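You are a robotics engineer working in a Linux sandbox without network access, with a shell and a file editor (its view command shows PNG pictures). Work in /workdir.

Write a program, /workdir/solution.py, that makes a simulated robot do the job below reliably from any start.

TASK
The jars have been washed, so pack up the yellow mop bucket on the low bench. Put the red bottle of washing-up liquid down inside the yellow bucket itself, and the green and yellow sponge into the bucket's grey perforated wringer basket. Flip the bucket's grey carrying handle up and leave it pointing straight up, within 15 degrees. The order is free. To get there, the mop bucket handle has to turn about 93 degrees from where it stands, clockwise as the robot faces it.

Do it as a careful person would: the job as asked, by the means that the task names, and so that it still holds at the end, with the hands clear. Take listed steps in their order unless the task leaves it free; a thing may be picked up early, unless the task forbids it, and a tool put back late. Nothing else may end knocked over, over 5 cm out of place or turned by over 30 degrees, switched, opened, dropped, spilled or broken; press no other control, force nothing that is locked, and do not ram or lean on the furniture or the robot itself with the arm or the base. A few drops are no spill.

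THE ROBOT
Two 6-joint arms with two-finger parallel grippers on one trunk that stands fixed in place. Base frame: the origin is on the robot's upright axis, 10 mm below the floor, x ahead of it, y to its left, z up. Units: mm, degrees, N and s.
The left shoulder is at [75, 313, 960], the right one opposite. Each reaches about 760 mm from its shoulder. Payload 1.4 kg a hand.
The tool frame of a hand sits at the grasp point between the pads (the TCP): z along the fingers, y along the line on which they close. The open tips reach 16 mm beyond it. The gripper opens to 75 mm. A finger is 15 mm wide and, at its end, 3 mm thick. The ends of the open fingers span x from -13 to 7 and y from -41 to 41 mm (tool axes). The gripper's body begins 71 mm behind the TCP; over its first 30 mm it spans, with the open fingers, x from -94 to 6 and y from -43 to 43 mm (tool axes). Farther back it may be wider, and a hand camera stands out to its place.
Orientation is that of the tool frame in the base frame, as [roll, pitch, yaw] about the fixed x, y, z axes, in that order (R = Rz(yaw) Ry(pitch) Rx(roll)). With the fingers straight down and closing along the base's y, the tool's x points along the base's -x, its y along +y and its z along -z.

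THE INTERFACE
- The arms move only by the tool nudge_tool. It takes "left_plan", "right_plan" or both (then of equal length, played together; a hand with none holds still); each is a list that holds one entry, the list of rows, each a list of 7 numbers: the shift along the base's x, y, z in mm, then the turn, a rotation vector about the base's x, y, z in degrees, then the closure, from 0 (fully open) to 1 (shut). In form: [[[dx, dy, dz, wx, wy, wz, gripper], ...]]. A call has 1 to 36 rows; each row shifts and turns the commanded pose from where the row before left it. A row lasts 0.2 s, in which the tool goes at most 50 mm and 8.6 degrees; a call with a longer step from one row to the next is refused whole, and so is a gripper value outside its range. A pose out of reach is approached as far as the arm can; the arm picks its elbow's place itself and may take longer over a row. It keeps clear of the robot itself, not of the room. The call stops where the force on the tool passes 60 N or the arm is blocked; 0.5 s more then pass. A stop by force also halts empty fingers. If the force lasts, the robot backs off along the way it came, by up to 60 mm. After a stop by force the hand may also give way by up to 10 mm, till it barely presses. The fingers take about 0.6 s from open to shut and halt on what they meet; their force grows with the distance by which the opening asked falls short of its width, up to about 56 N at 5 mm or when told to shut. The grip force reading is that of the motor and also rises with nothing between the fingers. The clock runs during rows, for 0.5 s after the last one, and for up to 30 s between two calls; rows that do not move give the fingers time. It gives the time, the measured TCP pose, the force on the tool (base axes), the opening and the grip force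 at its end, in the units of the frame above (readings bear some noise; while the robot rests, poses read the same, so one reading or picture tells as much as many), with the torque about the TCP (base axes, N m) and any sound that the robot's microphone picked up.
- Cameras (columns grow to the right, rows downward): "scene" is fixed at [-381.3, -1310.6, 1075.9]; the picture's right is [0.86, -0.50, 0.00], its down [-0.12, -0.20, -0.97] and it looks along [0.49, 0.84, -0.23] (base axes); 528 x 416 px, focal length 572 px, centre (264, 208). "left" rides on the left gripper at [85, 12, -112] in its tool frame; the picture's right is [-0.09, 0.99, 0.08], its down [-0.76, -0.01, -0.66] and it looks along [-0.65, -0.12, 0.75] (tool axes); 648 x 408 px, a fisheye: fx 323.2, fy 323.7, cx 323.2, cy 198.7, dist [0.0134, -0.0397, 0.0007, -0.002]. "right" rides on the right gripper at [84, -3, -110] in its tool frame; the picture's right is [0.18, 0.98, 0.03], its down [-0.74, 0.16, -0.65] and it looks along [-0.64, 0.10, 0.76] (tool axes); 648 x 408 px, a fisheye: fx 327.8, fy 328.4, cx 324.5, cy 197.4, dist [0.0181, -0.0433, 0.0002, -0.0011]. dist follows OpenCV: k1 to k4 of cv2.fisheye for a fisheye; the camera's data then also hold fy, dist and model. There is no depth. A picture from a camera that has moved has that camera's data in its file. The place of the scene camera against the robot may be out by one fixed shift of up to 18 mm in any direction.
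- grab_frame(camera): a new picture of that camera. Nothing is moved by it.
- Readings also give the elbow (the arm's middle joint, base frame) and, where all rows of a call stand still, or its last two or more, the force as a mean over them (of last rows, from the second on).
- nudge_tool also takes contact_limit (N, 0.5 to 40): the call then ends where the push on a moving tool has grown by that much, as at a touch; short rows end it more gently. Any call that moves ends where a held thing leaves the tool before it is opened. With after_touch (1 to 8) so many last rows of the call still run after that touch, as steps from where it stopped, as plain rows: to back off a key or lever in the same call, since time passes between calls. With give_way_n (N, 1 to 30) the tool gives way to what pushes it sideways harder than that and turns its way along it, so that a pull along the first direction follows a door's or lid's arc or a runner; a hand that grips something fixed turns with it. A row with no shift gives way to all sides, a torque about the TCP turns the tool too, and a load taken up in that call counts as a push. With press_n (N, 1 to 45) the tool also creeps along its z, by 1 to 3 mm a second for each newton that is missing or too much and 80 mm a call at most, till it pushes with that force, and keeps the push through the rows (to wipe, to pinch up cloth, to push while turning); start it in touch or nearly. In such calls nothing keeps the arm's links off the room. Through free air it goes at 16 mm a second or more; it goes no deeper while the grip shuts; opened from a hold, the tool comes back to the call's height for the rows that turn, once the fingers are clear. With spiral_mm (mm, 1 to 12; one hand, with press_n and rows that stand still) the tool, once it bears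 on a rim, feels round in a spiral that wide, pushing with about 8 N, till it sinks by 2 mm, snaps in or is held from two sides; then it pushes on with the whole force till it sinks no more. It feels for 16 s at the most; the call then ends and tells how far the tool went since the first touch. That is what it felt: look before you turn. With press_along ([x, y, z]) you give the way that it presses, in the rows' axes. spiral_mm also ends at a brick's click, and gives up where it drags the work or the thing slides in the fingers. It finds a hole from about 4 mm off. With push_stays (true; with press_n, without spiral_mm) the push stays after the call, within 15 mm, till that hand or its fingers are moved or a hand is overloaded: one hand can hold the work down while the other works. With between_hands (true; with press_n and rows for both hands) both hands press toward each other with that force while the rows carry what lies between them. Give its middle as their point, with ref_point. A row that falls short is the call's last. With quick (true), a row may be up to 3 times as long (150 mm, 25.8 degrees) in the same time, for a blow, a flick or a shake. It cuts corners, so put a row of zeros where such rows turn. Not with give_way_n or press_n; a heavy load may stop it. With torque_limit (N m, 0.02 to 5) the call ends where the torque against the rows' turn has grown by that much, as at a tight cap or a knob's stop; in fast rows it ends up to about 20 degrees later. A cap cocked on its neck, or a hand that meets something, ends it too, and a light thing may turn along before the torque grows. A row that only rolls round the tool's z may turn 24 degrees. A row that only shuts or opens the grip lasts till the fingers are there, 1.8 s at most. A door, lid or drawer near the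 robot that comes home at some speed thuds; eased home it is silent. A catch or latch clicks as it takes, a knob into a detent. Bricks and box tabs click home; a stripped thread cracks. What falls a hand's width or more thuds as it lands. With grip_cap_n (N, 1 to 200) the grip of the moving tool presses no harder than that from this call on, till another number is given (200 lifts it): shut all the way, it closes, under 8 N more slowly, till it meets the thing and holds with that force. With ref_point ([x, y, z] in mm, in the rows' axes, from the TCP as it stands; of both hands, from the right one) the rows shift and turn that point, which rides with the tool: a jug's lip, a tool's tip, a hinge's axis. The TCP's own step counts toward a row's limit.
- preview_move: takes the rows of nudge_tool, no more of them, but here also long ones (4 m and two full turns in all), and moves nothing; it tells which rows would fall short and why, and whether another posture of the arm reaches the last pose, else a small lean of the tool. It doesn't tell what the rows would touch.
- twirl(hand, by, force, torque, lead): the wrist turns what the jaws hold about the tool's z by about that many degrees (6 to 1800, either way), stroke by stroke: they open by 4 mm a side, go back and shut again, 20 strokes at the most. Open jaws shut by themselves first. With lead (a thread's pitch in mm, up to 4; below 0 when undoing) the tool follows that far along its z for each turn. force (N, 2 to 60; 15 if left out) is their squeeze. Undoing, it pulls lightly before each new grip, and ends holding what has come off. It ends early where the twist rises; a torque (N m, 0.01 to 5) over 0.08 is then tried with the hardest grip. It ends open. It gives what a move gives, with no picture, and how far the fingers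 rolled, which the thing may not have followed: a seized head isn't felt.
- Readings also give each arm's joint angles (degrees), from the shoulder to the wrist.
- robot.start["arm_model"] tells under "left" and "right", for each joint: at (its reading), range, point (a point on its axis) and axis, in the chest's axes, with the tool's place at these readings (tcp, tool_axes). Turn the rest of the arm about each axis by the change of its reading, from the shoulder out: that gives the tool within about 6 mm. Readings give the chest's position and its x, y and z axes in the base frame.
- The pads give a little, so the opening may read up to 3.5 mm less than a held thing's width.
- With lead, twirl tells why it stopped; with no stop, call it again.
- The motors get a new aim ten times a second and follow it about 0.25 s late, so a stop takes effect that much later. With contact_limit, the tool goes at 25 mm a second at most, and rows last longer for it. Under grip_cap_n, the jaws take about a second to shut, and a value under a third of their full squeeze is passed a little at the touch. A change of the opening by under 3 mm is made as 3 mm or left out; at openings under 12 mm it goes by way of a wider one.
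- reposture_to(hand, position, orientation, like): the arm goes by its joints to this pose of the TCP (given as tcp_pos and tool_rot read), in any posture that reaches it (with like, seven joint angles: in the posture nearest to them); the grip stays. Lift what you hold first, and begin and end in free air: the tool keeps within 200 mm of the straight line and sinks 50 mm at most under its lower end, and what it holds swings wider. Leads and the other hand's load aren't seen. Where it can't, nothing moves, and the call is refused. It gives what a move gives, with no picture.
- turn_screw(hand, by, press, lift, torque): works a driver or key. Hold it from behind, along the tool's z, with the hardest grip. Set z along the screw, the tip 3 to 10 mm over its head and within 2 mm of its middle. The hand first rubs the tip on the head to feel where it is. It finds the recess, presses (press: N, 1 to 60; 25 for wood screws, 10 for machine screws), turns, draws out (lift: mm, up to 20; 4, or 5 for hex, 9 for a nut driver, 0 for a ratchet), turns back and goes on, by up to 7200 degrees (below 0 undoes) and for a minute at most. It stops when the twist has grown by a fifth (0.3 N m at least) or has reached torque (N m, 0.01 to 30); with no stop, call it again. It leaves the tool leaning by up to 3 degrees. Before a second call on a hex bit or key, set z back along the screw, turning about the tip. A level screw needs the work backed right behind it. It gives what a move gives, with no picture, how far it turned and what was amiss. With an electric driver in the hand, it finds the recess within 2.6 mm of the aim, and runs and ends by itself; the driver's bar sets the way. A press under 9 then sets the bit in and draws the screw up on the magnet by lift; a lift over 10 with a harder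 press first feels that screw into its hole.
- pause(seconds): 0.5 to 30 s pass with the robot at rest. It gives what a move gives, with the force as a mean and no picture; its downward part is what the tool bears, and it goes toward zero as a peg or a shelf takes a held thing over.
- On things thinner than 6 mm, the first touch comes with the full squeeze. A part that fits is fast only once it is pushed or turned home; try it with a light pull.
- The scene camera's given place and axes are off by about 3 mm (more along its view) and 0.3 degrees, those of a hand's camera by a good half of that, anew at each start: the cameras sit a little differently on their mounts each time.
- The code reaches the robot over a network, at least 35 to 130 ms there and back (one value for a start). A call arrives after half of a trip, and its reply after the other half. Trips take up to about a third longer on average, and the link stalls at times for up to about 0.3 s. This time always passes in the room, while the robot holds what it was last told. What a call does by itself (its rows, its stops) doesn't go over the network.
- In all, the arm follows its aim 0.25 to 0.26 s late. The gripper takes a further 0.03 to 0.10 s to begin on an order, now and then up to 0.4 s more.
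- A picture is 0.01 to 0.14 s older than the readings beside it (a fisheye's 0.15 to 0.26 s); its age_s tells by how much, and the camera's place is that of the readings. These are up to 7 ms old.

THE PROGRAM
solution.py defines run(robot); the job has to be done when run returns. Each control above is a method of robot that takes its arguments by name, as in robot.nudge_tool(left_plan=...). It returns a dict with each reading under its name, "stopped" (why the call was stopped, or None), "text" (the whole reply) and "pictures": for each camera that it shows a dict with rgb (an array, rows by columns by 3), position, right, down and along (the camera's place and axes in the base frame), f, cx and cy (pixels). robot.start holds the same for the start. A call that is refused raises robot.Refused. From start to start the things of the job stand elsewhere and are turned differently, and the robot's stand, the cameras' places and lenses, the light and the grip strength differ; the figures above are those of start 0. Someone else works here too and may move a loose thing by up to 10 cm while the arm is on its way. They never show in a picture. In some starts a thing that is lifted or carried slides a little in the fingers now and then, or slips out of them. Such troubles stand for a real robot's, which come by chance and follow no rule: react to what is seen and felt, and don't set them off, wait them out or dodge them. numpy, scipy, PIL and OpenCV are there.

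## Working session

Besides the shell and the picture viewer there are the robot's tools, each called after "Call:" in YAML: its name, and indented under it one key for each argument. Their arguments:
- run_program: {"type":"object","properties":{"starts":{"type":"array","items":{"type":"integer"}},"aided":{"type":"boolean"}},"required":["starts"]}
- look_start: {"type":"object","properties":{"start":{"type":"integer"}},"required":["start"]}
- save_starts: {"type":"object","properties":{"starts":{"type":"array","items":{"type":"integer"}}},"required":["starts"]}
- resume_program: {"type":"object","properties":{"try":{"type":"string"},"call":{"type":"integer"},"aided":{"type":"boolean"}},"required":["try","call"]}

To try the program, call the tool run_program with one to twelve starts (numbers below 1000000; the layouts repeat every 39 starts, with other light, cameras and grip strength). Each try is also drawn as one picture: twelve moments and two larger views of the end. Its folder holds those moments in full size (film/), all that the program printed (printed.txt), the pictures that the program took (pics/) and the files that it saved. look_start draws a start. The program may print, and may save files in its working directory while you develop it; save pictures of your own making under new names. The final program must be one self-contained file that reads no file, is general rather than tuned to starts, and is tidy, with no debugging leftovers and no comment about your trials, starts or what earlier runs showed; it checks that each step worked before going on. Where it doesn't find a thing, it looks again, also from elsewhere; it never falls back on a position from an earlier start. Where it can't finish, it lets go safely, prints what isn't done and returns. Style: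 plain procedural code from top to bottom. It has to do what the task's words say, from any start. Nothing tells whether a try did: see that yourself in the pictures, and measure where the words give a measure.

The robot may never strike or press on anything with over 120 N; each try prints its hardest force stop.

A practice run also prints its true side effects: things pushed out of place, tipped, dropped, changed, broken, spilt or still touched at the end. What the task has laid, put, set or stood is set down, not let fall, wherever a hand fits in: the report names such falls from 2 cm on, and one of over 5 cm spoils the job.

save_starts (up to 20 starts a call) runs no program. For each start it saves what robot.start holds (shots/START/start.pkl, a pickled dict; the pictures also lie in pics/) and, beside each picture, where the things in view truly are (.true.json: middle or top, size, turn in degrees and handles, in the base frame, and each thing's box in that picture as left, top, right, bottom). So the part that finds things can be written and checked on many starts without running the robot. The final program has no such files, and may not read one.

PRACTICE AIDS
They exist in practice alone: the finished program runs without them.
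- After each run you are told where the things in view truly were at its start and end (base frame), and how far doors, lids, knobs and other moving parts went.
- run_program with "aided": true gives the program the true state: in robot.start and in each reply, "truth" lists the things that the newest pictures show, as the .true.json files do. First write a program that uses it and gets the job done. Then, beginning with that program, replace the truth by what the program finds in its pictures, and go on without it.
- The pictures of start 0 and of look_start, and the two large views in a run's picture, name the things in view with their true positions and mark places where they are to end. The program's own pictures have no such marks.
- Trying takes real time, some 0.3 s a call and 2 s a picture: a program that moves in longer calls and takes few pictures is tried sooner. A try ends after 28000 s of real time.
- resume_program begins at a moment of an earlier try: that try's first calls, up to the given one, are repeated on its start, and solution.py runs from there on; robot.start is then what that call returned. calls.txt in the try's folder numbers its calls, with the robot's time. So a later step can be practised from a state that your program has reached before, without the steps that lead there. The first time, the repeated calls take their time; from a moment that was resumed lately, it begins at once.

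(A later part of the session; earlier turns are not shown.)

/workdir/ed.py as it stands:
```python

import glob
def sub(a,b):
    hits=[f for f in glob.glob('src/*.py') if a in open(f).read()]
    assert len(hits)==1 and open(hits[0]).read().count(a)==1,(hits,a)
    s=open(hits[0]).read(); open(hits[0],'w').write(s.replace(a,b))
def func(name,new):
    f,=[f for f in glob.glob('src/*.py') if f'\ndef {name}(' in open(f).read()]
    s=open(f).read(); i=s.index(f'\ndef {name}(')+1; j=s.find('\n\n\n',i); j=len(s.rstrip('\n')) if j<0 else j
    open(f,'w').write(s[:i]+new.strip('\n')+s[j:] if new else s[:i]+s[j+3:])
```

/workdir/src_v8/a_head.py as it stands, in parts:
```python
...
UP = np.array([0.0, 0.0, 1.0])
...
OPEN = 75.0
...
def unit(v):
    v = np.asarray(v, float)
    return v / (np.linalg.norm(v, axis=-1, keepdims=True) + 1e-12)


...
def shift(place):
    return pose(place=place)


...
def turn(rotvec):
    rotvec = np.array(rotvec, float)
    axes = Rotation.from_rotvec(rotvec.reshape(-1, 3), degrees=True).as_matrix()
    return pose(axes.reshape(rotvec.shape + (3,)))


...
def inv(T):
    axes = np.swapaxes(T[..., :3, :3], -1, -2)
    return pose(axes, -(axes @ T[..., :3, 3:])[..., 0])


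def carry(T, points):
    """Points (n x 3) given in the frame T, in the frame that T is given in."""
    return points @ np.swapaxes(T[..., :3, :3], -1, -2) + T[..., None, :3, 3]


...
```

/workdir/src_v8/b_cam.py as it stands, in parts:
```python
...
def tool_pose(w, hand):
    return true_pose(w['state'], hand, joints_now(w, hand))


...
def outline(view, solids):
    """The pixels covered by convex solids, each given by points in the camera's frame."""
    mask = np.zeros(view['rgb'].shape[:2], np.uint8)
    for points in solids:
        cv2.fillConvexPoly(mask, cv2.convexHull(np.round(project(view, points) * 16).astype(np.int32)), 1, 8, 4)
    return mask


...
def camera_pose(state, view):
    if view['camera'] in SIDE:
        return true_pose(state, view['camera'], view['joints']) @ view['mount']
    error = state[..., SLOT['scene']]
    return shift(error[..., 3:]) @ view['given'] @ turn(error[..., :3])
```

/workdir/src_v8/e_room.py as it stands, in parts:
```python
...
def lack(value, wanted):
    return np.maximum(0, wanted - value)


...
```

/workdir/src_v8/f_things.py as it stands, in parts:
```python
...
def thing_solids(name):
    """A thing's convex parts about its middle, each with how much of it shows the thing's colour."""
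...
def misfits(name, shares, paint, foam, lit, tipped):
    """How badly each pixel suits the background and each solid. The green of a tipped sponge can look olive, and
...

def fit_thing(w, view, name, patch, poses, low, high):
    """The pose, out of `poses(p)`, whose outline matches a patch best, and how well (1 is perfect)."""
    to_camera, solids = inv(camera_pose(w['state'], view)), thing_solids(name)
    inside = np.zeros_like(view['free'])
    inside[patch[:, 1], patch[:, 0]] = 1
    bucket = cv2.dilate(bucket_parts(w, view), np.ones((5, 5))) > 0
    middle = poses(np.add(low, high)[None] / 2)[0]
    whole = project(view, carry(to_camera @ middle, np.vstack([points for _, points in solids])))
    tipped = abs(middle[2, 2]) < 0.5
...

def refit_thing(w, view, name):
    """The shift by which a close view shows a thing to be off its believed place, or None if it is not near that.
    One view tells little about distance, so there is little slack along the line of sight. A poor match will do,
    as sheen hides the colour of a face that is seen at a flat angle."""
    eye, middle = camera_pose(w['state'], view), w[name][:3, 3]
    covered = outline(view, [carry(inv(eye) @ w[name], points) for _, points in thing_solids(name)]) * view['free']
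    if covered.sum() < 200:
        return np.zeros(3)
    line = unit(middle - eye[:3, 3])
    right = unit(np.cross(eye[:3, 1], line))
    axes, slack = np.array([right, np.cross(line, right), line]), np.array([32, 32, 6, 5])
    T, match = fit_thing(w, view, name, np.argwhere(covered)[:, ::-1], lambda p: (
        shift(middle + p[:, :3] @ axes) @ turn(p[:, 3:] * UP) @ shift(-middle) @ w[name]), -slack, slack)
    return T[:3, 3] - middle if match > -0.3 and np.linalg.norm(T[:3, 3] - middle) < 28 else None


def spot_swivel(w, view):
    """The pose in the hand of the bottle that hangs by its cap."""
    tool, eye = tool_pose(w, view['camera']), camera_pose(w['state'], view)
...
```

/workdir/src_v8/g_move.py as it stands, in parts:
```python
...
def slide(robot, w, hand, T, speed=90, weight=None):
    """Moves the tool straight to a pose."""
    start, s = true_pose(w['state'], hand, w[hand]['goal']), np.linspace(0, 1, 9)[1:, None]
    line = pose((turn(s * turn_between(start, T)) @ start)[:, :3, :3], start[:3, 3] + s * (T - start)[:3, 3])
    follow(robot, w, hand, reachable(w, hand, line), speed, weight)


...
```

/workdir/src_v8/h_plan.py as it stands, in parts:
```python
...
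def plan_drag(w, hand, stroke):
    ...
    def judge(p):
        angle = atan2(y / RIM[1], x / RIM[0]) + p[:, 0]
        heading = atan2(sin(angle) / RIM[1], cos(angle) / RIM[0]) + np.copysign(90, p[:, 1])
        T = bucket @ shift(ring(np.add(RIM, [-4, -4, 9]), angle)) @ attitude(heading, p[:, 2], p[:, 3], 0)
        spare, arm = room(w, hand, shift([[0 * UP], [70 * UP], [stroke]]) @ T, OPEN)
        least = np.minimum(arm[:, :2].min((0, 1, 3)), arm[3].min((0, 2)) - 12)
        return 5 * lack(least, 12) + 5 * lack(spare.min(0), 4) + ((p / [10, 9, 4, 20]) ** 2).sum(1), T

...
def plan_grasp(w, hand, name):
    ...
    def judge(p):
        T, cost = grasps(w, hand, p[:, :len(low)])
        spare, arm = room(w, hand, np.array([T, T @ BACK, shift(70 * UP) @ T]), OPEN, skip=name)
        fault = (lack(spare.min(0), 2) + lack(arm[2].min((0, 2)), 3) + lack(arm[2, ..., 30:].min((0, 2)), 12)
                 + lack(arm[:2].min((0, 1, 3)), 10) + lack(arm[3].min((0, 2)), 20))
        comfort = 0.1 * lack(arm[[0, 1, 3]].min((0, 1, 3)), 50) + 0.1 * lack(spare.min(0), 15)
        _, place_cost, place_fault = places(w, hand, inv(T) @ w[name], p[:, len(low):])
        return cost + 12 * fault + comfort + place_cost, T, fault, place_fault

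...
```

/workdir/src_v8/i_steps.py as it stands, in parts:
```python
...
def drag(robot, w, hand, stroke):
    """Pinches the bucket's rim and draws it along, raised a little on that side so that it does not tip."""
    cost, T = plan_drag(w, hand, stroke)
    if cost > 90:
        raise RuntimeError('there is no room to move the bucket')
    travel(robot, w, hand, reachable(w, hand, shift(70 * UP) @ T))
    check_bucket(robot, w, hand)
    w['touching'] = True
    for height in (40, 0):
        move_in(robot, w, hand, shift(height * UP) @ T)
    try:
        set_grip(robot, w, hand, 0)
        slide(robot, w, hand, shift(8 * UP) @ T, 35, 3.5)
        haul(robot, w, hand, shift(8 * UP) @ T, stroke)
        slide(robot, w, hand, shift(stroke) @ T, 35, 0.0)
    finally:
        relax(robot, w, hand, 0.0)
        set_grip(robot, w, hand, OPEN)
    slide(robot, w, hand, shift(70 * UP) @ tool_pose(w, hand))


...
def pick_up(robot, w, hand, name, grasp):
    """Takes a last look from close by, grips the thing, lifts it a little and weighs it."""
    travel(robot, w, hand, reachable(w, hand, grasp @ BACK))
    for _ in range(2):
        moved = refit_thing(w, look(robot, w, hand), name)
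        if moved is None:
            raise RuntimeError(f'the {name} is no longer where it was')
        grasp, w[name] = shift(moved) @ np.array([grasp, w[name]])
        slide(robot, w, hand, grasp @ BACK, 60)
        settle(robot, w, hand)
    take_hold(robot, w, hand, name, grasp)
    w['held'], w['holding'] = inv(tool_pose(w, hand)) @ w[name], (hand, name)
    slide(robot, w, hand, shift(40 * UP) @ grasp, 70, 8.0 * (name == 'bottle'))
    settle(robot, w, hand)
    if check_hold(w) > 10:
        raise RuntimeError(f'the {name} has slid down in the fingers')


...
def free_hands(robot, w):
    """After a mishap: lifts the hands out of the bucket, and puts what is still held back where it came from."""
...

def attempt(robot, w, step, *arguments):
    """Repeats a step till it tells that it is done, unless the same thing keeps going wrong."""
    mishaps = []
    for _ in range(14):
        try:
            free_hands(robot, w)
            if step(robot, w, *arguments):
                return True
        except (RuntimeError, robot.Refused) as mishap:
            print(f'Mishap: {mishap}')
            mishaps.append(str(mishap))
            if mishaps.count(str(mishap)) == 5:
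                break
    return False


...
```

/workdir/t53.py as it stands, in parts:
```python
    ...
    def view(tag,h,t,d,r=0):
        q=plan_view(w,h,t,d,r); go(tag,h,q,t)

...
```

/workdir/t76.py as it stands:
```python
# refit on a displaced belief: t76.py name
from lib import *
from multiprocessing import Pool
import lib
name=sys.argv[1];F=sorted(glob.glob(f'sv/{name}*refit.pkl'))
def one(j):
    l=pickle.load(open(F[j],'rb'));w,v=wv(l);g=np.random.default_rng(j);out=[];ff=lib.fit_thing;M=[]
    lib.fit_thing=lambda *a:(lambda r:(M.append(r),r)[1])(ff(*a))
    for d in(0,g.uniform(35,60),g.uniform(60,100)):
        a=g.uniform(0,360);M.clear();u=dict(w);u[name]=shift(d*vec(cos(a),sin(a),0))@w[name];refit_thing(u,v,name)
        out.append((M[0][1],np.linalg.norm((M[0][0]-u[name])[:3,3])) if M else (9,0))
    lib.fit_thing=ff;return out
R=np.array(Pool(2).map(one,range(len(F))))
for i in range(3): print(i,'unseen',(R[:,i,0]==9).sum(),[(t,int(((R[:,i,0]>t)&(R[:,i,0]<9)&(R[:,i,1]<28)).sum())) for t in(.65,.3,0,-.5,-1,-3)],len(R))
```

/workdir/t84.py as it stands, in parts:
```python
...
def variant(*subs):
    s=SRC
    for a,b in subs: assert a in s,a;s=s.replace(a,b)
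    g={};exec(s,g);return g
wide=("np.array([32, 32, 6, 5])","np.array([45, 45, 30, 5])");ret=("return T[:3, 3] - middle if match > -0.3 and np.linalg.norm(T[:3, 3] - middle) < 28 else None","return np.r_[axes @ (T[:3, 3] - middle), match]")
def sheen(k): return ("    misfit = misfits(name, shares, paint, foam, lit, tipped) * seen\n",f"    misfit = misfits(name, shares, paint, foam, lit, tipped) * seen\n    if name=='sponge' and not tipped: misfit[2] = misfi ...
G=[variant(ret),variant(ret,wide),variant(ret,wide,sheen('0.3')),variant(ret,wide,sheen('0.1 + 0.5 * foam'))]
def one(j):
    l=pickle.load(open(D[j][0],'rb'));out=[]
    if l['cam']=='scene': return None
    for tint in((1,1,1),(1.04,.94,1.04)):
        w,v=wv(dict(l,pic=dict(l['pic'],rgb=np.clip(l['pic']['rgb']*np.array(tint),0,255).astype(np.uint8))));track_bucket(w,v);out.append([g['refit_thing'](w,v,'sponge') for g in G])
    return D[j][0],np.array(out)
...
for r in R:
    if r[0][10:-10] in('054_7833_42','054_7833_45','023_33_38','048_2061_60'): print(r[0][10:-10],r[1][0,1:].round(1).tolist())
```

```bash
cd /workdir && export OMP_NUM_THREADS=1 OPENBLAS_NUM_THREADS=1; python - <<'E'
from ed import *
func('misfits','''def misfits(name, shares, paint, foam, lit, tipped, sheen):
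    """How badly each pixel suits the background and each solid. Sheen can hide the sponge's green. That of a tipped
    sponge can look olive, and then only its deeper shade tells it from the foam."""
    misfit = (paint - shares[:, None, None]) ** 2
    if name == 'sponge':
        misfit[0] = np.maximum(misfit[0], 0.4 * foam ** 2)
        misfit[1] = (0.4 + 0.2 * paint) * (1 - foam) ** 2 + 0.05 * paint
        misfit[2] *= 0.15 - 0.12 * foam if tipped else 0.6 * foam + (1 - foam) * (1 - 0.88 * sheen)
        misfit[2] += 0.4 * lit * tipped
    return misfit
''')
sub("def fit_thing(w, view, name, patch, poses, low, high):","def fit_thing(w, view, name, patch, poses, low, high, sheen=False):")
sub("misfits(name, shares, paint, foam, lit, tipped) * seen","misfits(name, shares, paint, foam, lit, tipped, sheen) * seen")
func('refit_thing','''def refit_thing(w, view, name):
    """The shift by which a close view shows a thing to be off its believed place, or None if it is not near that.
    One view tells little about distance, so the shift along the line of sight hardly exceeds that across it."""
    eye, middle = camera_pose(w['state'], view), w[name][:3, 3]
    covered = outline(view, [carry(inv(eye) @ w[name], points) for _, points in thing_solids(name)]) * view['free']
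    if covered.sum() < 200:
        return np.zeros(3)
    line = unit(middle - eye[:3, 3])
    right = unit(np.cross(eye[:3, 1], line))

    def poses(p):
        moved = np.c_[p[:, :2], p[:, 2] * (3 + np.hypot(p[:, 0], p[:, 1]))] @ [right, np.cross(line, right), line]
        return shift(middle + moved) @ turn(p[:, 3:] * UP) @ shift(-middle) @ w[name]

    slack = np.array([42, 42, 1, 5])
    T, match = fit_thing(w, view, name, np.argwhere(covered)[:, ::-1], poses, -slack, slack, sheen=line[2] > -0.65)
    return T[:3, 3] - middle if match > 0.4 else None
''')
sub("""        if moved is None:
            raise""","""        if moved is None or np.linalg.norm(moved) > (48 if w['mishaps'] else 28):
            raise""")
sub('''    """Takes a last look from close by, grips the thing, lifts it a little and weighs it."""''','''    """Takes a last look from close by, grips the thing, lifts it a little and weighs it. A thing that seems far
    off its place is first looked for anew; if it still does, the error is the arm's own."""''')
func('attempt','''def attempt(robot, w, step, *arguments):
    """Repeats a step till it tells that it is done, unless the same kind of thing keeps going wrong."""
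    w['mishaps'] = []
    for _ in range(14):
        try:
            free_hands(robot, w)
            if step(robot, w, *arguments):
                return True
        except (RuntimeError, robot.Refused) as mishap:
            print(f'Mishap: {mishap}')
            w['mishaps'].append(''.join(filter(str.isalpha, str(mishap))))
            if w['mishaps'].count(w['mishaps'][-1]) == 5:
                break
    return False
''')
sub("shift([[0 * UP], [70 * UP], [stroke]]) @ T, OPEN)","shift([[0 * UP], [70 * UP], [stroke], [stroke + 45 * UP]]) @ T, OPEN)")
sub("    slide(robot, w, hand, shift(70 * UP) @ tool_pose(w, hand))\n","    slide(robot, w, hand, shift(45 * UP) @ tool_pose(w, hand))\n")
sub("""        comfort = 0.1 * lack(arm[[0, 1, 3]].min((0, 1, 3)), 50) + 0.1 * lack(spare.min(0), 15)
""","""        comfort = (0.1 * lack(arm[[0, 1, 3]].min((0, 1, 3)), 50) + 0.1 * lack(spare.min(0), 15)
                   + (0.5 + len(w['mishaps'])) * lack(arm[2, ..., 30:].min((0, 2)), 28))
""")
E
python - <<'E'
s=open('/workdir/t84.py').read()
i=s.index('wide=(');j=s.index('def one')
s=s[:i]+"""G=[variant(("return T[:3, 3] - middle if match > 0.4 else None","return np.r_[np.array([right, np.cross(line, right), line]) @ (T[:3, 3] - middle), match]"))]\nD+=[(f,) for f in sorted(glob.glob('sv/sponge_054_7833_*refit.pkl'))]\n"""+s[j:]
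s=s.replace("r[1][0,1:]","r[1][:,0]").replace("'054_7833_45',","'054_7833_45','054_7833_59','054_7833_60',")
open('/workdir/t84.py','w').write(s)
E
python t84.py; sed -i 's/for t in(.65,.3,0,-.5,-1,-3)/for t in(.65,.4)/; s/R\[:,i,1\]<28/R[:,i,1]<int(sys.argv[2])/' t76.py; python t76.py bottle 28; python t77.py 0 | grep refit
```

```text
0 0 along [-10.  -8.  -3.   2.   5.] across sd [2.6 2.5] match [0.94 0.96]
1 0 along [-10.  -7.  -2.   3.   7.] across sd [2.7 2.5] match [0.84 0.91]
023_33_38 [[-3.4, -9.4, -13.0, 1.0], [-3.5, -9.3, -12.9, 1.0]]
048_2061_60 [[-0.7, 0.3, -3.7, 1.0], [-1.4, -0.2, -2.3, 1.0]]
054_7833_42 [[-2.1, -26.8, -19.0, 1.0], [-2.8, -26.9, -18.4, 0.8]]
054_7833_45 [[0.2, -26.6, -19.4, 1.0], [0.2, -27.0, -17.6, 0.8]]
054_7833_59 [[-3.4, -21.5, -21.2, 1.0], [-3.8, -21.7, -19.9, 0.8]]
054_7833_60 [[-3.4, 4.2, -8.4, 0.9], [-3.4, 4.3, -8.5, 0.9]]multiprocessing.pool.RemoteTraceback: 
"""
Traceback (most recent call last):
  File "/workdir/t76.py", line 10, in one
    a=g.uniform(0,360);M.clear();u=dict(w);u[name]=shift(d*vec(cos(a),sin(a),0))@w[name];refit_thing(u,v,name)
                                                                                         ~~~~~~~~~~~^^^^^^^^^^
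  File "<string>", line 678, in refit_thing
TypeError: one.<locals>.<lambda>() got an unexpected keyword argument 'sheen'
"""

The above exception was the direct cause of the following exception:

Traceback (most recent call last):
  File "/workdir/t76.py", line 13, in <module>
    R=np.array(Pool(2).map(one,range(len(F))))
               ~~~~~~~~~~~^^^^^^^^^^^^^^^^^^^
TypeError: one.<locals>.<lambda>() got an unexpected keyword argument 'sheen'
multiprocessing.pool.RemoteTraceback: 
"""
Traceback (most recent call last):
  File "/workdir/t77.py", line 30, in one
    lib.fit_thing=g;x=(refit_thing if k=='refit' else spot_thing)(w,v,'bottle');lib.fit_thing=ff
                      ~~~~~~~~~~~~~~~~~~~~~~~~~~~~~~~~~~~~~~~~~~~^^^^^^^^^^^^^^
  File "<string>", line 678, in refit_thing
TypeError: one.<locals>.g() got an unexpected keyword argument 'sheen'
"""

The above exception was the direct cause of the following exception:

Traceback (most recent call last):
  File "/workdir/t77.py", line 34, in <module>
    R=Pool(2).map(one,range(len(D)),1)
TypeError: one.<locals>.g() got an unexpected keyword argument 'sheen'
```

```bash
cd /workdir && wc -l src/*.py && cat dev.py && cat mk.sh && diff -r src src_v8 | head -120
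```

```text
  141 src/a_head.py
  121 src/b_cam.py
  167 src/c_bucket.py
  108 src/e_room.py
  216 src/f_things.py
  199 src/g_move.py
  245 src/h_plan.py
  426 src/i_steps.py
 1623 total


# ================= DEV wrapper
import pickle as _pk, traceback as _tb, time as _time, copy as _copy, sys as _sys
class _Spy:
    def __init__(s, robot):
        s.r=robot; s.start=robot.start; s.Refused=robot.Refused; s.log=[]; s.calls=[]; s.last=dict(robot.start); s.truth={}; s.w=None
        s.note(robot.start)
        for c,p in robot.start['pictures'].items(): s.pic(c,p)
    def note(s,r):
        for t in r.get('truth') or []: s.truth.setdefault(t['name'],{}).update(t)
    def pic(s,c,p):
        st=[f.name for f in _tb.extract_stack() if f.name not in('call','wrapped','pic','grab','look','run','attempt','<module>') and not f.name.startswith('_run')]
        s.log.append(dict(tag=f"c{len(s.calls)} {'/'.join(st[-2:])}",cam=c,pic=p,truth=_copy.deepcopy(s.truth),w=s.w and _copy.deepcopy({k:v for k,v in s.w.items() if k!='read'}),read={k:v for k,v in s.last.items() if k not in('pictures','truth','text')}))
    def __getattr__(s,name):
        def call(**kw):
            r=getattr(s.r,name)(**kw); s.last.update(r); s.note(r)
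            s.calls.append((name,kw,{k:v for k,v in r.items() if k!='pictures'}))
            if name=='grab_frame': s.pic(kw['camera'],r['pictures'][kw['camera']])
            else:
                x=[l for l in r['text'].splitlines() if not l.startswith(('t:','left_','right_','chest','left joints allow','right joints allow','stops so far','stopped','hardest'))]
                if x: print('!',len(s.calls)-1,' / '.join(x))
            return r
        return call
def _tt(n):
    t=SPY.truth.get({'bottle':'washing-up liquid'}.get(n,n))
    if not t: return np.zeros(3),0,0
    if n=='bottle': return np.array(t['centre']),t['yaw'],t['tilt']
    c=np.array(t['corners'])[:,:2];d=max([c[1]-c[0],c[2]-c[1]],key=np.linalg.norm)
    return np.array(t['centre']),atan2(d[1],d[0]),t['top_z']-t['centre'][2]
def _e(n,P):
    if P is None: return 'None'
    c,y,t=_tt(n); return f"{P[:3,3]-c} dyaw {(atan2(P[1,0],P[0,0])-y+90)%180-90:.0f} tilt {np.degrees(np.arccos(np.clip(P[2,2],-1,1))):.0f}/{t}"
def _B(w):
    hd=SPY.truth.get('mop bucket handle')
    return f"B {w['state'][:3]-hd['pivot']+246*UP} {hd['pivot'][:2]} {hd['now']}" if hd else f"B {w['state'][:4]}"
def _h(w,h): return f"{h[0]} lag {lag(w,h)} w {w['read'][h+'_width']} {w['read'][h+'_grasp_force']}"
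def _P(*a): print(f"[{len(SPY.log)-1} c{len(SPY.calls)} t{SPY.last['t']:.0f}]",*a)
def _hook(name,after,before=None):
    f=globals()[name]
    def wrapped(*a,**k):
        if before: before(*a,**k)
        r=f(*a,**k)
        if after: after(r,*a,**k)
        return r
    globals()[name]=wrapped
_M={}
_hook('make_view',lambda r,w,*a:setattr(SPY,'w',w))
_hook('fit_thing',lambda r,*a:_M.update(m=round(r[1],2)))
_hook('optimise',lambda r,*a:_M.update(p=r[0],c=round(r[1],1)))
_hook('spot_thing',lambda r,w,v,n:_P('spot',n,v['camera'],_e(n,r),_M.get('m'),_B(w)))
_hook('refit_thing',lambda r,w,v,n,*a:_P('refit',n,r,_M.get('m'),'was',_e(n,w[n]),_B(w)))
_hook('spot_jar',lambda r,*a:_P('jar',r,SPY.truth.get('jar lid',{}).get('centre')))
_hook('search_bucket',lambda r,w,v:print('SEARCH' if len(SPY.log)>3 else 'search',len(SPY.log)-1,r,w['state'][:4]-_M['s'],_B(w)),lambda w,v:_M.update(s=w['state'][:4].copy()))
_hook('plan_grasp',lambda r,w,h,n:_P('plan',n,h,np.round(r[1:],1),'q',joints_for(w,h,r[0])[0].round(),'held',(inv(r[0])@w[n])[:3,3].round()))
_hook('plan_place',lambda r,w,h,n:_P('place',round(r[1],1),_M['p'],_h(w,h),f"W {w[h]['weight']:.1f}",_e(n,tool_pose(w,h)@w['held'])))
_hook('plan_push',lambda r,w,h,s,d,*a:_P('push',h,carry(inv(bucket_pose(w['state'])),s[None])[0].round(),round(r[0]),_M['p'].round(1)))
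_hook('plan_wipe',lambda r,w,h,s:_P('wipe',h,round(r[0]),_M['p'].round(),round(span(h,_tt('sponge')[0]))))
def _iou(r,a,b):
    z=outline(b,[carry(inv(b['mount']),vec(*np.meshgrid([-45,45],[-35,35],[-30,45])).reshape(-1,3))])*b['free']
    f,s=(cv2.morphologyEx((v['sponge']>.08)*z,cv2.MORPH_OPEN,np.ones((15,15)))>0 for v in(a,b));_P('along',r,f.sum(),s.sum(),round((f&s).sum()/((f|s).sum()+1),2),'z',round(_tt('sponge')[0][2]-SPY.w['state'][2]))
_hook('sponge_comes_along',_iou)
_hook('plan_drag',lambda r,w,h,s:_P('push',h,'[drag]',round(r[0]),_M['p'].round()))
_hook('plan_hoist',lambda r,w,h:_P('standup',h,round(r[0]),_M['p'].round(),round(span(h,r[1][0,:3,3]))))
_hook('spot_swivel',lambda r,w,v:_P('swivel',_M['p'],_M['m'],_e('bottle',tool_pose(w,v['camera'])@r)))
_hook('plan_handle',lambda r,w,h:_P('plan_handle',h,round(r[0],1),r[1].round()))
_hook('spot_handle',lambda r,w,v:print('handle',np.round(r),_B(w)))
_hook('is_packed',lambda r,rb,w,n:_M.pop('ip') and _P('packed',n,r,carry(inv(bucket_pose(w['state'])),_tt(n)[0][None])[0],_tt(n)[2],_B(w)),lambda rb,w,n:_M.update(ip=n in w['carrier']))
_hook('slide_bucket',lambda r,rb,w,s:print('drawn',s,w['state'][:3]-w['home'],round(w['state'][3]),_B(w)))
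def _grip(r,rb,w,h,width,*a):
    fn=_sys._getframe(2).f_code.co_name
    if fn in('take_hold','set_down','stand_up','drag'): rb.grab_frame(camera=h); _P('grip',fn,_h(w,h),_B(w))
_hook('set_grip',_grip)
_hook('settle',lambda r,rb,w,h:np.linalg.norm(lag(w,h))>5 and _P('  settle',_h(w,h),round(w[h]['weight'],1)))
def _sl(r,rb,w,h,*a):
    fn=_sys._getframe(2).f_code.co_name
    if fn in('move_in','haul'): fn=_sys._getframe(3).f_code.co_name
    if fn!='slide': _P('  mv',fn,_h(w,h),_e(w['holding'][1],tool_pose(w,h)@w['held']) if w['holding'] else '',_B(w))
_hook('slide',_sl);_hook('follow',lambda r,rb,w,h,*a:_sys._getframe(2).f_code.co_name in('slide','travel','settle') or _P('  fl',_sys._getframe(2).f_code.co_name,_h(w,h),_B(w)))
_run=run
def run(robot):
    global SPY
    np.set_printoptions(precision=1,suppress=True,linewidth=200)
    SPY=_Spy(robot)
    import io,contextlib
    buf=io.StringIO()
    with contextlib.redirect_stdout(buf):
        try: _run(SPY)
        except Exception: print('CRASH',_tb.format_exc()[-900:].replace('\n','\nCRASH '))
    open('full.txt','w').write(buf.getvalue())
    print(*[l[:90] for l in buf.getvalue().splitlines() if l.startswith(('Mishap','CRASH','{','Not','Done','!'))][-12:],sep='\n')
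    _pk.dump(SPY.log,open('log.pkl','wb')); _pk.dump(SPY.calls,open('calls.pkl','wb'))
cat src/*.py $1 dev.py > solution.py
diff -r src/f_things.py src_v8/f_things.py
41,43c41,43
< def misfits(name, shares, paint, foam, lit, tipped, sheen):
<     """How badly each pixel suits the background and each solid. Sheen can hide the sponge's green. That of a tipped
<     sponge can look olive, and then only its deeper shade tells it from the foam."""
---
> def misfits(name, shares, paint, foam, lit, tipped):
>     """How badly each pixel suits the background and each solid. The green of a tipped sponge can look olive, and
>     then only its deeper shade tells it from the foam."""
48,49c48
<         misfit[2] *= 0.15 - 0.12 * foam if tipped else 0.6 * foam + (1 - foam) * (1 - 0.88 * sheen)
<         misfit[2] += 0.4 * lit * tipped
---
>         misfit[2] = misfit[2] * (0.15 - 0.12 * foam) + 0.4 * lit if tipped else misfit[2] * (1 - 0.4 * foam)
53c52
< def fit_thing(w, view, name, patch, poses, low, high, sheen=False):
---
> def fit_thing(w, view, name, patch, poses, low, high):
78c77
<     misfit = misfits(name, shares, paint, foam, lit, tipped, sheen) * seen
---
>     misfit = misfits(name, shares, paint, foam, lit, tipped) * seen
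128c127,128
<     One view tells little about distance, so the shift along the line of sight hardly exceeds that across it."""
---
>     One view tells little about distance, so there is little slack along the line of sight. A poor match will do,
>     as sheen hides the colour of a face that is seen at a flat angle."""
135,142c135,138
< 
<     def poses(p):
<         moved = np.c_[p[:, :2], p[:, 2] * (3 + np.hypot(p[:, 0], p[:, 1]))] @ [right, np.cross(line, right), line]
<         return shift(middle + moved) @ turn(p[:, 3:] * UP) @ shift(-middle) @ w[name]
< 
<     slack = np.array([42, 42, 1, 5])
<     T, match = fit_thing(w, view, name, np.argwhere(covered)[:, ::-1], poses, -slack, slack, sheen=line[2] > -0.65)
<     return T[:3, 3] - middle if match > 0.4 else None
---
>     axes, slack = np.array([right, np.cross(line, right), line]), np.array([32, 32, 6, 5])
>     T, match = fit_thing(w, view, name, np.argwhere(covered)[:, ::-1], lambda p: (
>         shift(middle + p[:, :3] @ axes) @ turn(p[:, 3:] * UP) @ shift(-middle) @ w[name]), -slack, slack)
>     return T[:3, 3] - middle if match > -0.3 and np.linalg.norm(T[:3, 3] - middle) < 28 else None
diff -r src/h_plan.py src_v8/h_plan.py
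95c95
<         spare, arm = room(w, hand, shift([[0 * UP], [70 * UP], [stroke], [stroke + 45 * UP]]) @ T, OPEN)
---
>         spare, arm = room(w, hand, shift([[0 * UP], [70 * UP], [stroke]]) @ T, OPEN)
177,178c177
<         comfort = (0.1 * lack(arm[[0, 1, 3]].min((0, 1, 3)), 50) + 0.1 * lack(spare.min(0), 15)
<                    + (0.5 + len(w['mishaps'])) * lack(arm[2, ..., 30:].min((0, 2)), 28))
---
>         comfort = 0.1 * lack(arm[[0, 1, 3]].min((0, 1, 3)), 50) + 0.1 * lack(spare.min(0), 15)
diff -r src/i_steps.py src_v8/i_steps.py
151c151
<     slide(robot, w, hand, shift(45 * UP) @ tool_pose(w, hand))
---
>     slide(robot, w, hand, shift(70 * UP) @ tool_pose(w, hand))
207,208c207
<     """Takes a last look from close by, grips the thing, lifts it a little and weighs it. A thing that seems far
<     off its place is first looked for anew; if it still does, the error is the arm's own."""
---
>     """Takes a last look from close by, grips the thing, lifts it a little and weighs it."""
212c211
<         if moved is None or np.linalg.norm(moved) > (48 if w['mishaps'] else 28):
---
>         if moved is None:
390,391c389,390
<     """Repeats a step till it tells that it is done, unless the same kind of thing keeps going wrong."""
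<     w['mishaps'] = []
---
>     """Repeats a step till it tells that it is done, unless the same thing keeps going wrong."""
>     mishaps = []
399,400c398,399
<             w['mishaps'].append(''.join(filter(str.isalpha, str(mishap))))
<             if w['mishaps'].count(w['mishaps'][-1]) == 5:
---
>             mishaps.append(str(mishap))
>             if mishaps.count(str(mishap)) == 5:
```

```bash
cd /workdir && cat src/g_move.py
```

```text
# ---------------------------------------------------------------- moving an arm
# A step that goes wrong raises RuntimeError; attempt() then frees the hand, looks again and has another go.

def grab(robot, w, camera):
    return make_view(w, camera, robot.grab_frame(camera=camera)['pictures'][camera])


def look(robot, w, camera):
    """A new picture. It also updates the filter, and finds the bucket again if that has been moved. Unless a hand
    may have done that, the bucket now belongs where it is."""
    view, before = grab(robot, w, camera), w['state'][:3].copy()
    view['tracked'] = track_bucket(w, view)
    if view['tracked'] is False:
        others = [grab(robot, w, name) for name in (SIDE if camera == 'scene' else ['scene'])]
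        if not any(track_bucket(w, other) for other in others):
            search_bucket(w, [view, *others])
    if not w['touching']:
        w['home'] = w['home'] + w['state'][:3] - before
    return view


def within_limits(q):
    return np.clip(q + FLEX * np.clip(JOINT_MIN[2] - q[..., 2:3], 0, JOINT_MIN[2] - ELBOW_BEND), JOINT_MIN, JOINT_MAX)


def sag(w, hand, q):
    """The degrees by which the joints give for each newton that the held thing weighs."""
    heights = (arm_shape(hand, q[..., None, :] + 0.1 * np.eye(7, 6))[0] @ w['held'])[..., 2, 3] / 1000
    return np.degrees((heights[..., 6:] - heights[..., :6]) / np.radians(0.1) / STIFFNESS)


def reset_arm(robot, w, hand):
    """Orders an arm to where it is, with its elbow bent the right way, so that its commanded pose is known.
    `goal` is what the joints are meant to read; `lead` and `trim` are added to it against friction."""
    q = np.clip(joints_now(w, hand), JOINT_MIN + 3, JOINT_MAX - 0.5)
    aim, like = arm_shape(hand, q)[0], list(w['read'][hand + '_joint angles'])
    like[1], like[3], like[4] = q[1:4].tolist()
    angles = Rotation.from_matrix(aim[:3, :3]).as_euler('xyz', degrees=True).tolist()
    w[hand].update(aim=read_pose(w, hand), goal=q, lead=np.zeros(6), trim=np.zeros(6), weight=0)
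    with suppress(robot.Refused):
        w['read'].update(robot.reposture_to(hand=hand, position=aim[:3, 3].tolist(), orientation=angles, like=like))
        w[hand]['aim'] = aim


def send(robot, w, hand, aims):
    """Plays commanded poses as rows."""
    arm, read = w[hand], w['read']
    aims = np.array([arm['aim'], *aims])
    rows = np.c_[np.diff(aims[:, :3, 3], axis=0), turn_between(aims[:-1], aims[1:]), [arm['grip']] * (len(aims) - 1)]
    for i in range(0, len(rows), 36):
        read.update(robot.nudge_tool(**{hand + '_plan': [rows[i:i + 36].tolist()]}))
        arm['aim'] = aims[min(i + 36, len(rows))]
        if read['stopped'] or 'out of reach' in read['text']:
            why = read['stopped'] or 'a pose is out of reach'
            reset_arm(robot, w, hand)
            raise RuntimeError(why)


def follow(robot, w, hand, goals, speed, weight=None):
    """Takes the joints through these readings, easing in and out, with orders that allow for friction and load."""
    arm = w[hand]
    if w['read'][hand + '_joint angles'][3] < ELBOW_BEND + 2:
        reset_arm(robot, w, hand)
    orders = [arm_joints(hand, arm['aim'])]
    fine = np.vstack([np.linspace(a, b, 13)[1:] for a, b in zip([arm['goal'], *goals], goals)])
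    for q, load in zip(fine, np.linspace(arm['weight'], arm['weight'] if weight is None else weight, len(fine))):
        step = q - arm['goal']
        arm.update(lead=np.clip(arm['lead'] + 2 * step, -FRICTION, FRICTION), goal=q, weight=load,
                   trim=arm['trim'] * np.exp(-abs(step).max() / 4))
        orders.append(q + arm['lead'] + arm['trim'] - (load * sag(w, hand, q) if load else 0))
    orders = within_limits(np.array(orders))
    poses = arm_shape(hand, orders)[0]
    steps = np.max([np.linalg.norm(np.diff(poses[:, :3, 3], axis=0), axis=1), 5 * abs(np.diff(orders, axis=0)).max(1),
                    5 * np.linalg.norm(turn_between(poses[:-1], poses[1:]), axis=1)], axis=0)
    way = np.r_[0, np.cumsum(steps + 1e-6)]
    eased = way[-1] * (1 - cos(np.linspace(0, 180, int(8 * way[-1] / speed) + 3)[1:])) / 2
    send(robot, w, hand, arm_shape(hand, np.column_stack([np.interp(eased, way, joint) for joint in orders.T]))[0])


def reachable(w, hand, T):
    """The joint readings for a pose, or as near to it as the arm reaches."""
    return within_limits(joints_for(w, hand, T)[0])


def slide(robot, w, hand, T, speed=90, weight=None):
    """Moves the tool straight to a pose."""
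    start, s = true_pose(w['state'], hand, w[hand]['goal']), np.linspace(0, 1, 9)[1:, None]
    line = pose((turn(s * turn_between(start, T)) @ start)[:, :3, :3], start[:3, 3] + s * (T - start)[:3, 3])
    follow(robot, w, hand, reachable(w, hand, line), speed, weight)


def lag(w, hand):
    """How far the tool is from where it was sent."""
    return (read_pose(w, hand) - arm_shape(hand, w[hand]['goal'])[0])[:3, 3]


def settle(robot, w, hand):
    """Trims the orders till the tool is where it was sent, and tells if it got there. A heavy thing in the hand
    is first weighed, by how the joints give."""
    arm = w[hand]
    for go in range(3 + bool(arm['weight'])):
        miss, weight = joints_now(w, hand) - arm['goal'], arm['weight']
        if not 2.5 < np.linalg.norm(lag(w, hand)) < 45:
            break
        if weight and go == 0:
            give = sag(w, hand, arm['goal']) / FRICTION
            weight = np.clip(weight + miss / FRICTION @ give / (give @ give), 1, 15)
        else:
            stretched = arm['goal'][2] < JOINT_MIN[2] + 8
            arm['trim'] = np.clip(arm['trim'] - miss + stretched * miss[2] * FLEX, -2.5, 2.5)
        follow(robot, w, hand, [arm['goal']], 60, weight)
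    return np.linalg.norm(lag(w, hand)) < 12


def relax(robot, w, hand, weight=None):
    """Orders the arm to where it is, so that it no longer presses on anything."""
    w[hand]['trim'] = np.zeros(6)
    follow(robot, w, hand, [joints_now(w, hand)], 60, weight)


def move_in(robot, w, hand, T):
    """Slides to a pose with little room round it, and makes sure that the hand gets there."""
    slide(robot, w, hand, T)
    if not settle(robot, w, hand):
        relax(robot, w, hand)
        raise RuntimeError('the hand is caught on something')


def set_grip(robot, w, hand, width):
    """Orders an opening. A soft thing that gives way can be reported as lost, so the readings have to tell."""
    if w[hand]['grip'] != 1 - width / OPEN:
        w[hand]['grip'] = 1 - width / OPEN
        with suppress(RuntimeError):
            send(robot, w, hand, [w[hand]['aim']])


def holds(w, hand):
    return w['read'][hand + '_width'] > 8 and w['read'][hand + '_grasp_force'] > 0.8


def check_hold(w):
    """Makes sure that the thing is still held, and gives how far it has newly slid down in the fingers: a narrow
    opening tells that they are left with the bottle's nozzle."""
    hand, name = w['holding']
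    if not holds(w, hand):
        w['holding'] = None
        raise RuntimeError(f'the {name} has slipped out')
    by_nozzle = name == 'bottle' and w['read'][hand + '_width'] < 22
    slid = by_nozzle * (NOZZLE - inv(w['held'])[2, 3])
    w['held'] = w['held'] @ shift(-slid * UP)
    return slid


def travel(robot, w, hand, goal):
    """Takes the joints to a goal through free air, by a detour if something is in the way. The bottle goes slowly
    and upright, or it would swivel and work its way out of the fingers."""
    start, width = w[hand]['goal'], w['read'][hand + '_width']
    carried = w['holding'][1] if w['holding'] and w['holding'][0] == hand else None

    def least_gap(T):
        least = room(w, hand, T, width, skip=carried)[1].min(-1)
        if carried:
            points, radii = thing_balls(carried)
            least = np.minimum(least, (gaps(w, carry(T @ w['held'], points), skip=carried) - radii).min(-1))
        return least

    def path(via):
        corners = start, via[:, :6], via[:, 6:], goal
        q = np.concatenate([np.linspace(a, b, 9)[1:] for a, b in zip(corners, corners[1:])])
        if carried == 'bottle':
            T = true_pose(w['state'], hand, q[:-1])
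            axis = (T @ w['held'])[..., :3, 2]
            righted = turn(unit(np.cross(axis, UP)) * tilt_of(axis)[..., None]) @ T
            q[:-1] = reachable(w, hand, pose(righted[..., :3, :3], T[..., :3, 3]))
        return q

    def judge(via):
        q = path(via)
        T = true_pose(w['state'], hand, q)
        from_ends = np.linalg.norm((T[:, :, None] - ends)[..., :3, 3], axis=-1)
        least, wanted = least_gap(T), (end_gaps[:, None, None] - 3 + 0.25 * from_ends).min(-1)
        near, tight = (lack(least, np.minimum(wanted, margin)) for margin in (45, 18))
        near[0] += (carried == 'bottle') * lack(5, tilt_of((T @ w['held'])[..., :3, 2]))
        strides = np.diff(q, axis=0, prepend=np.broadcast_to(start, q[:1].shape)) * [1, 1, 0.8, 0.5, 0.4, 0.25]
        return (near + tight * (5 + tight)).sum((0, 1)) + np.sqrt((strides ** 2).sum((0, 2))), near.max(), tight.max()

    ends = true_pose(w['state'], hand, np.array([start, goal]))
    end_gaps, direct = least_gap(ends), np.linspace(start, goal, 4)[1:3]
    via = direct.reshape(1, 12)
    for leeway, rounds, want in (([25, 55, 45, 45, 25, 30], 60, 1), ([55, 60, 60, 60, 30, 60], 150, 2)):
        if judge(via)[want] > 2:
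            bounds = np.clip(direct + np.outer([-1, 1], leeway)[:, None], JOINT_MIN + 5, JOINT_MAX - 5)
            detour = optimise(lambda p: judge(p)[0], *bounds.reshape(2, 12), rounds, 48)[0][None]
            via = min(via, detour, key=lambda p: judge(p)[0])
    if judge(via)[2] > 10:
        raise RuntimeError('the arm has no free way')
    follow(robot, w, hand, path(via)[:, 0], {None: 200, 'sponge': 140, 'bottle': 85}[carried])
```

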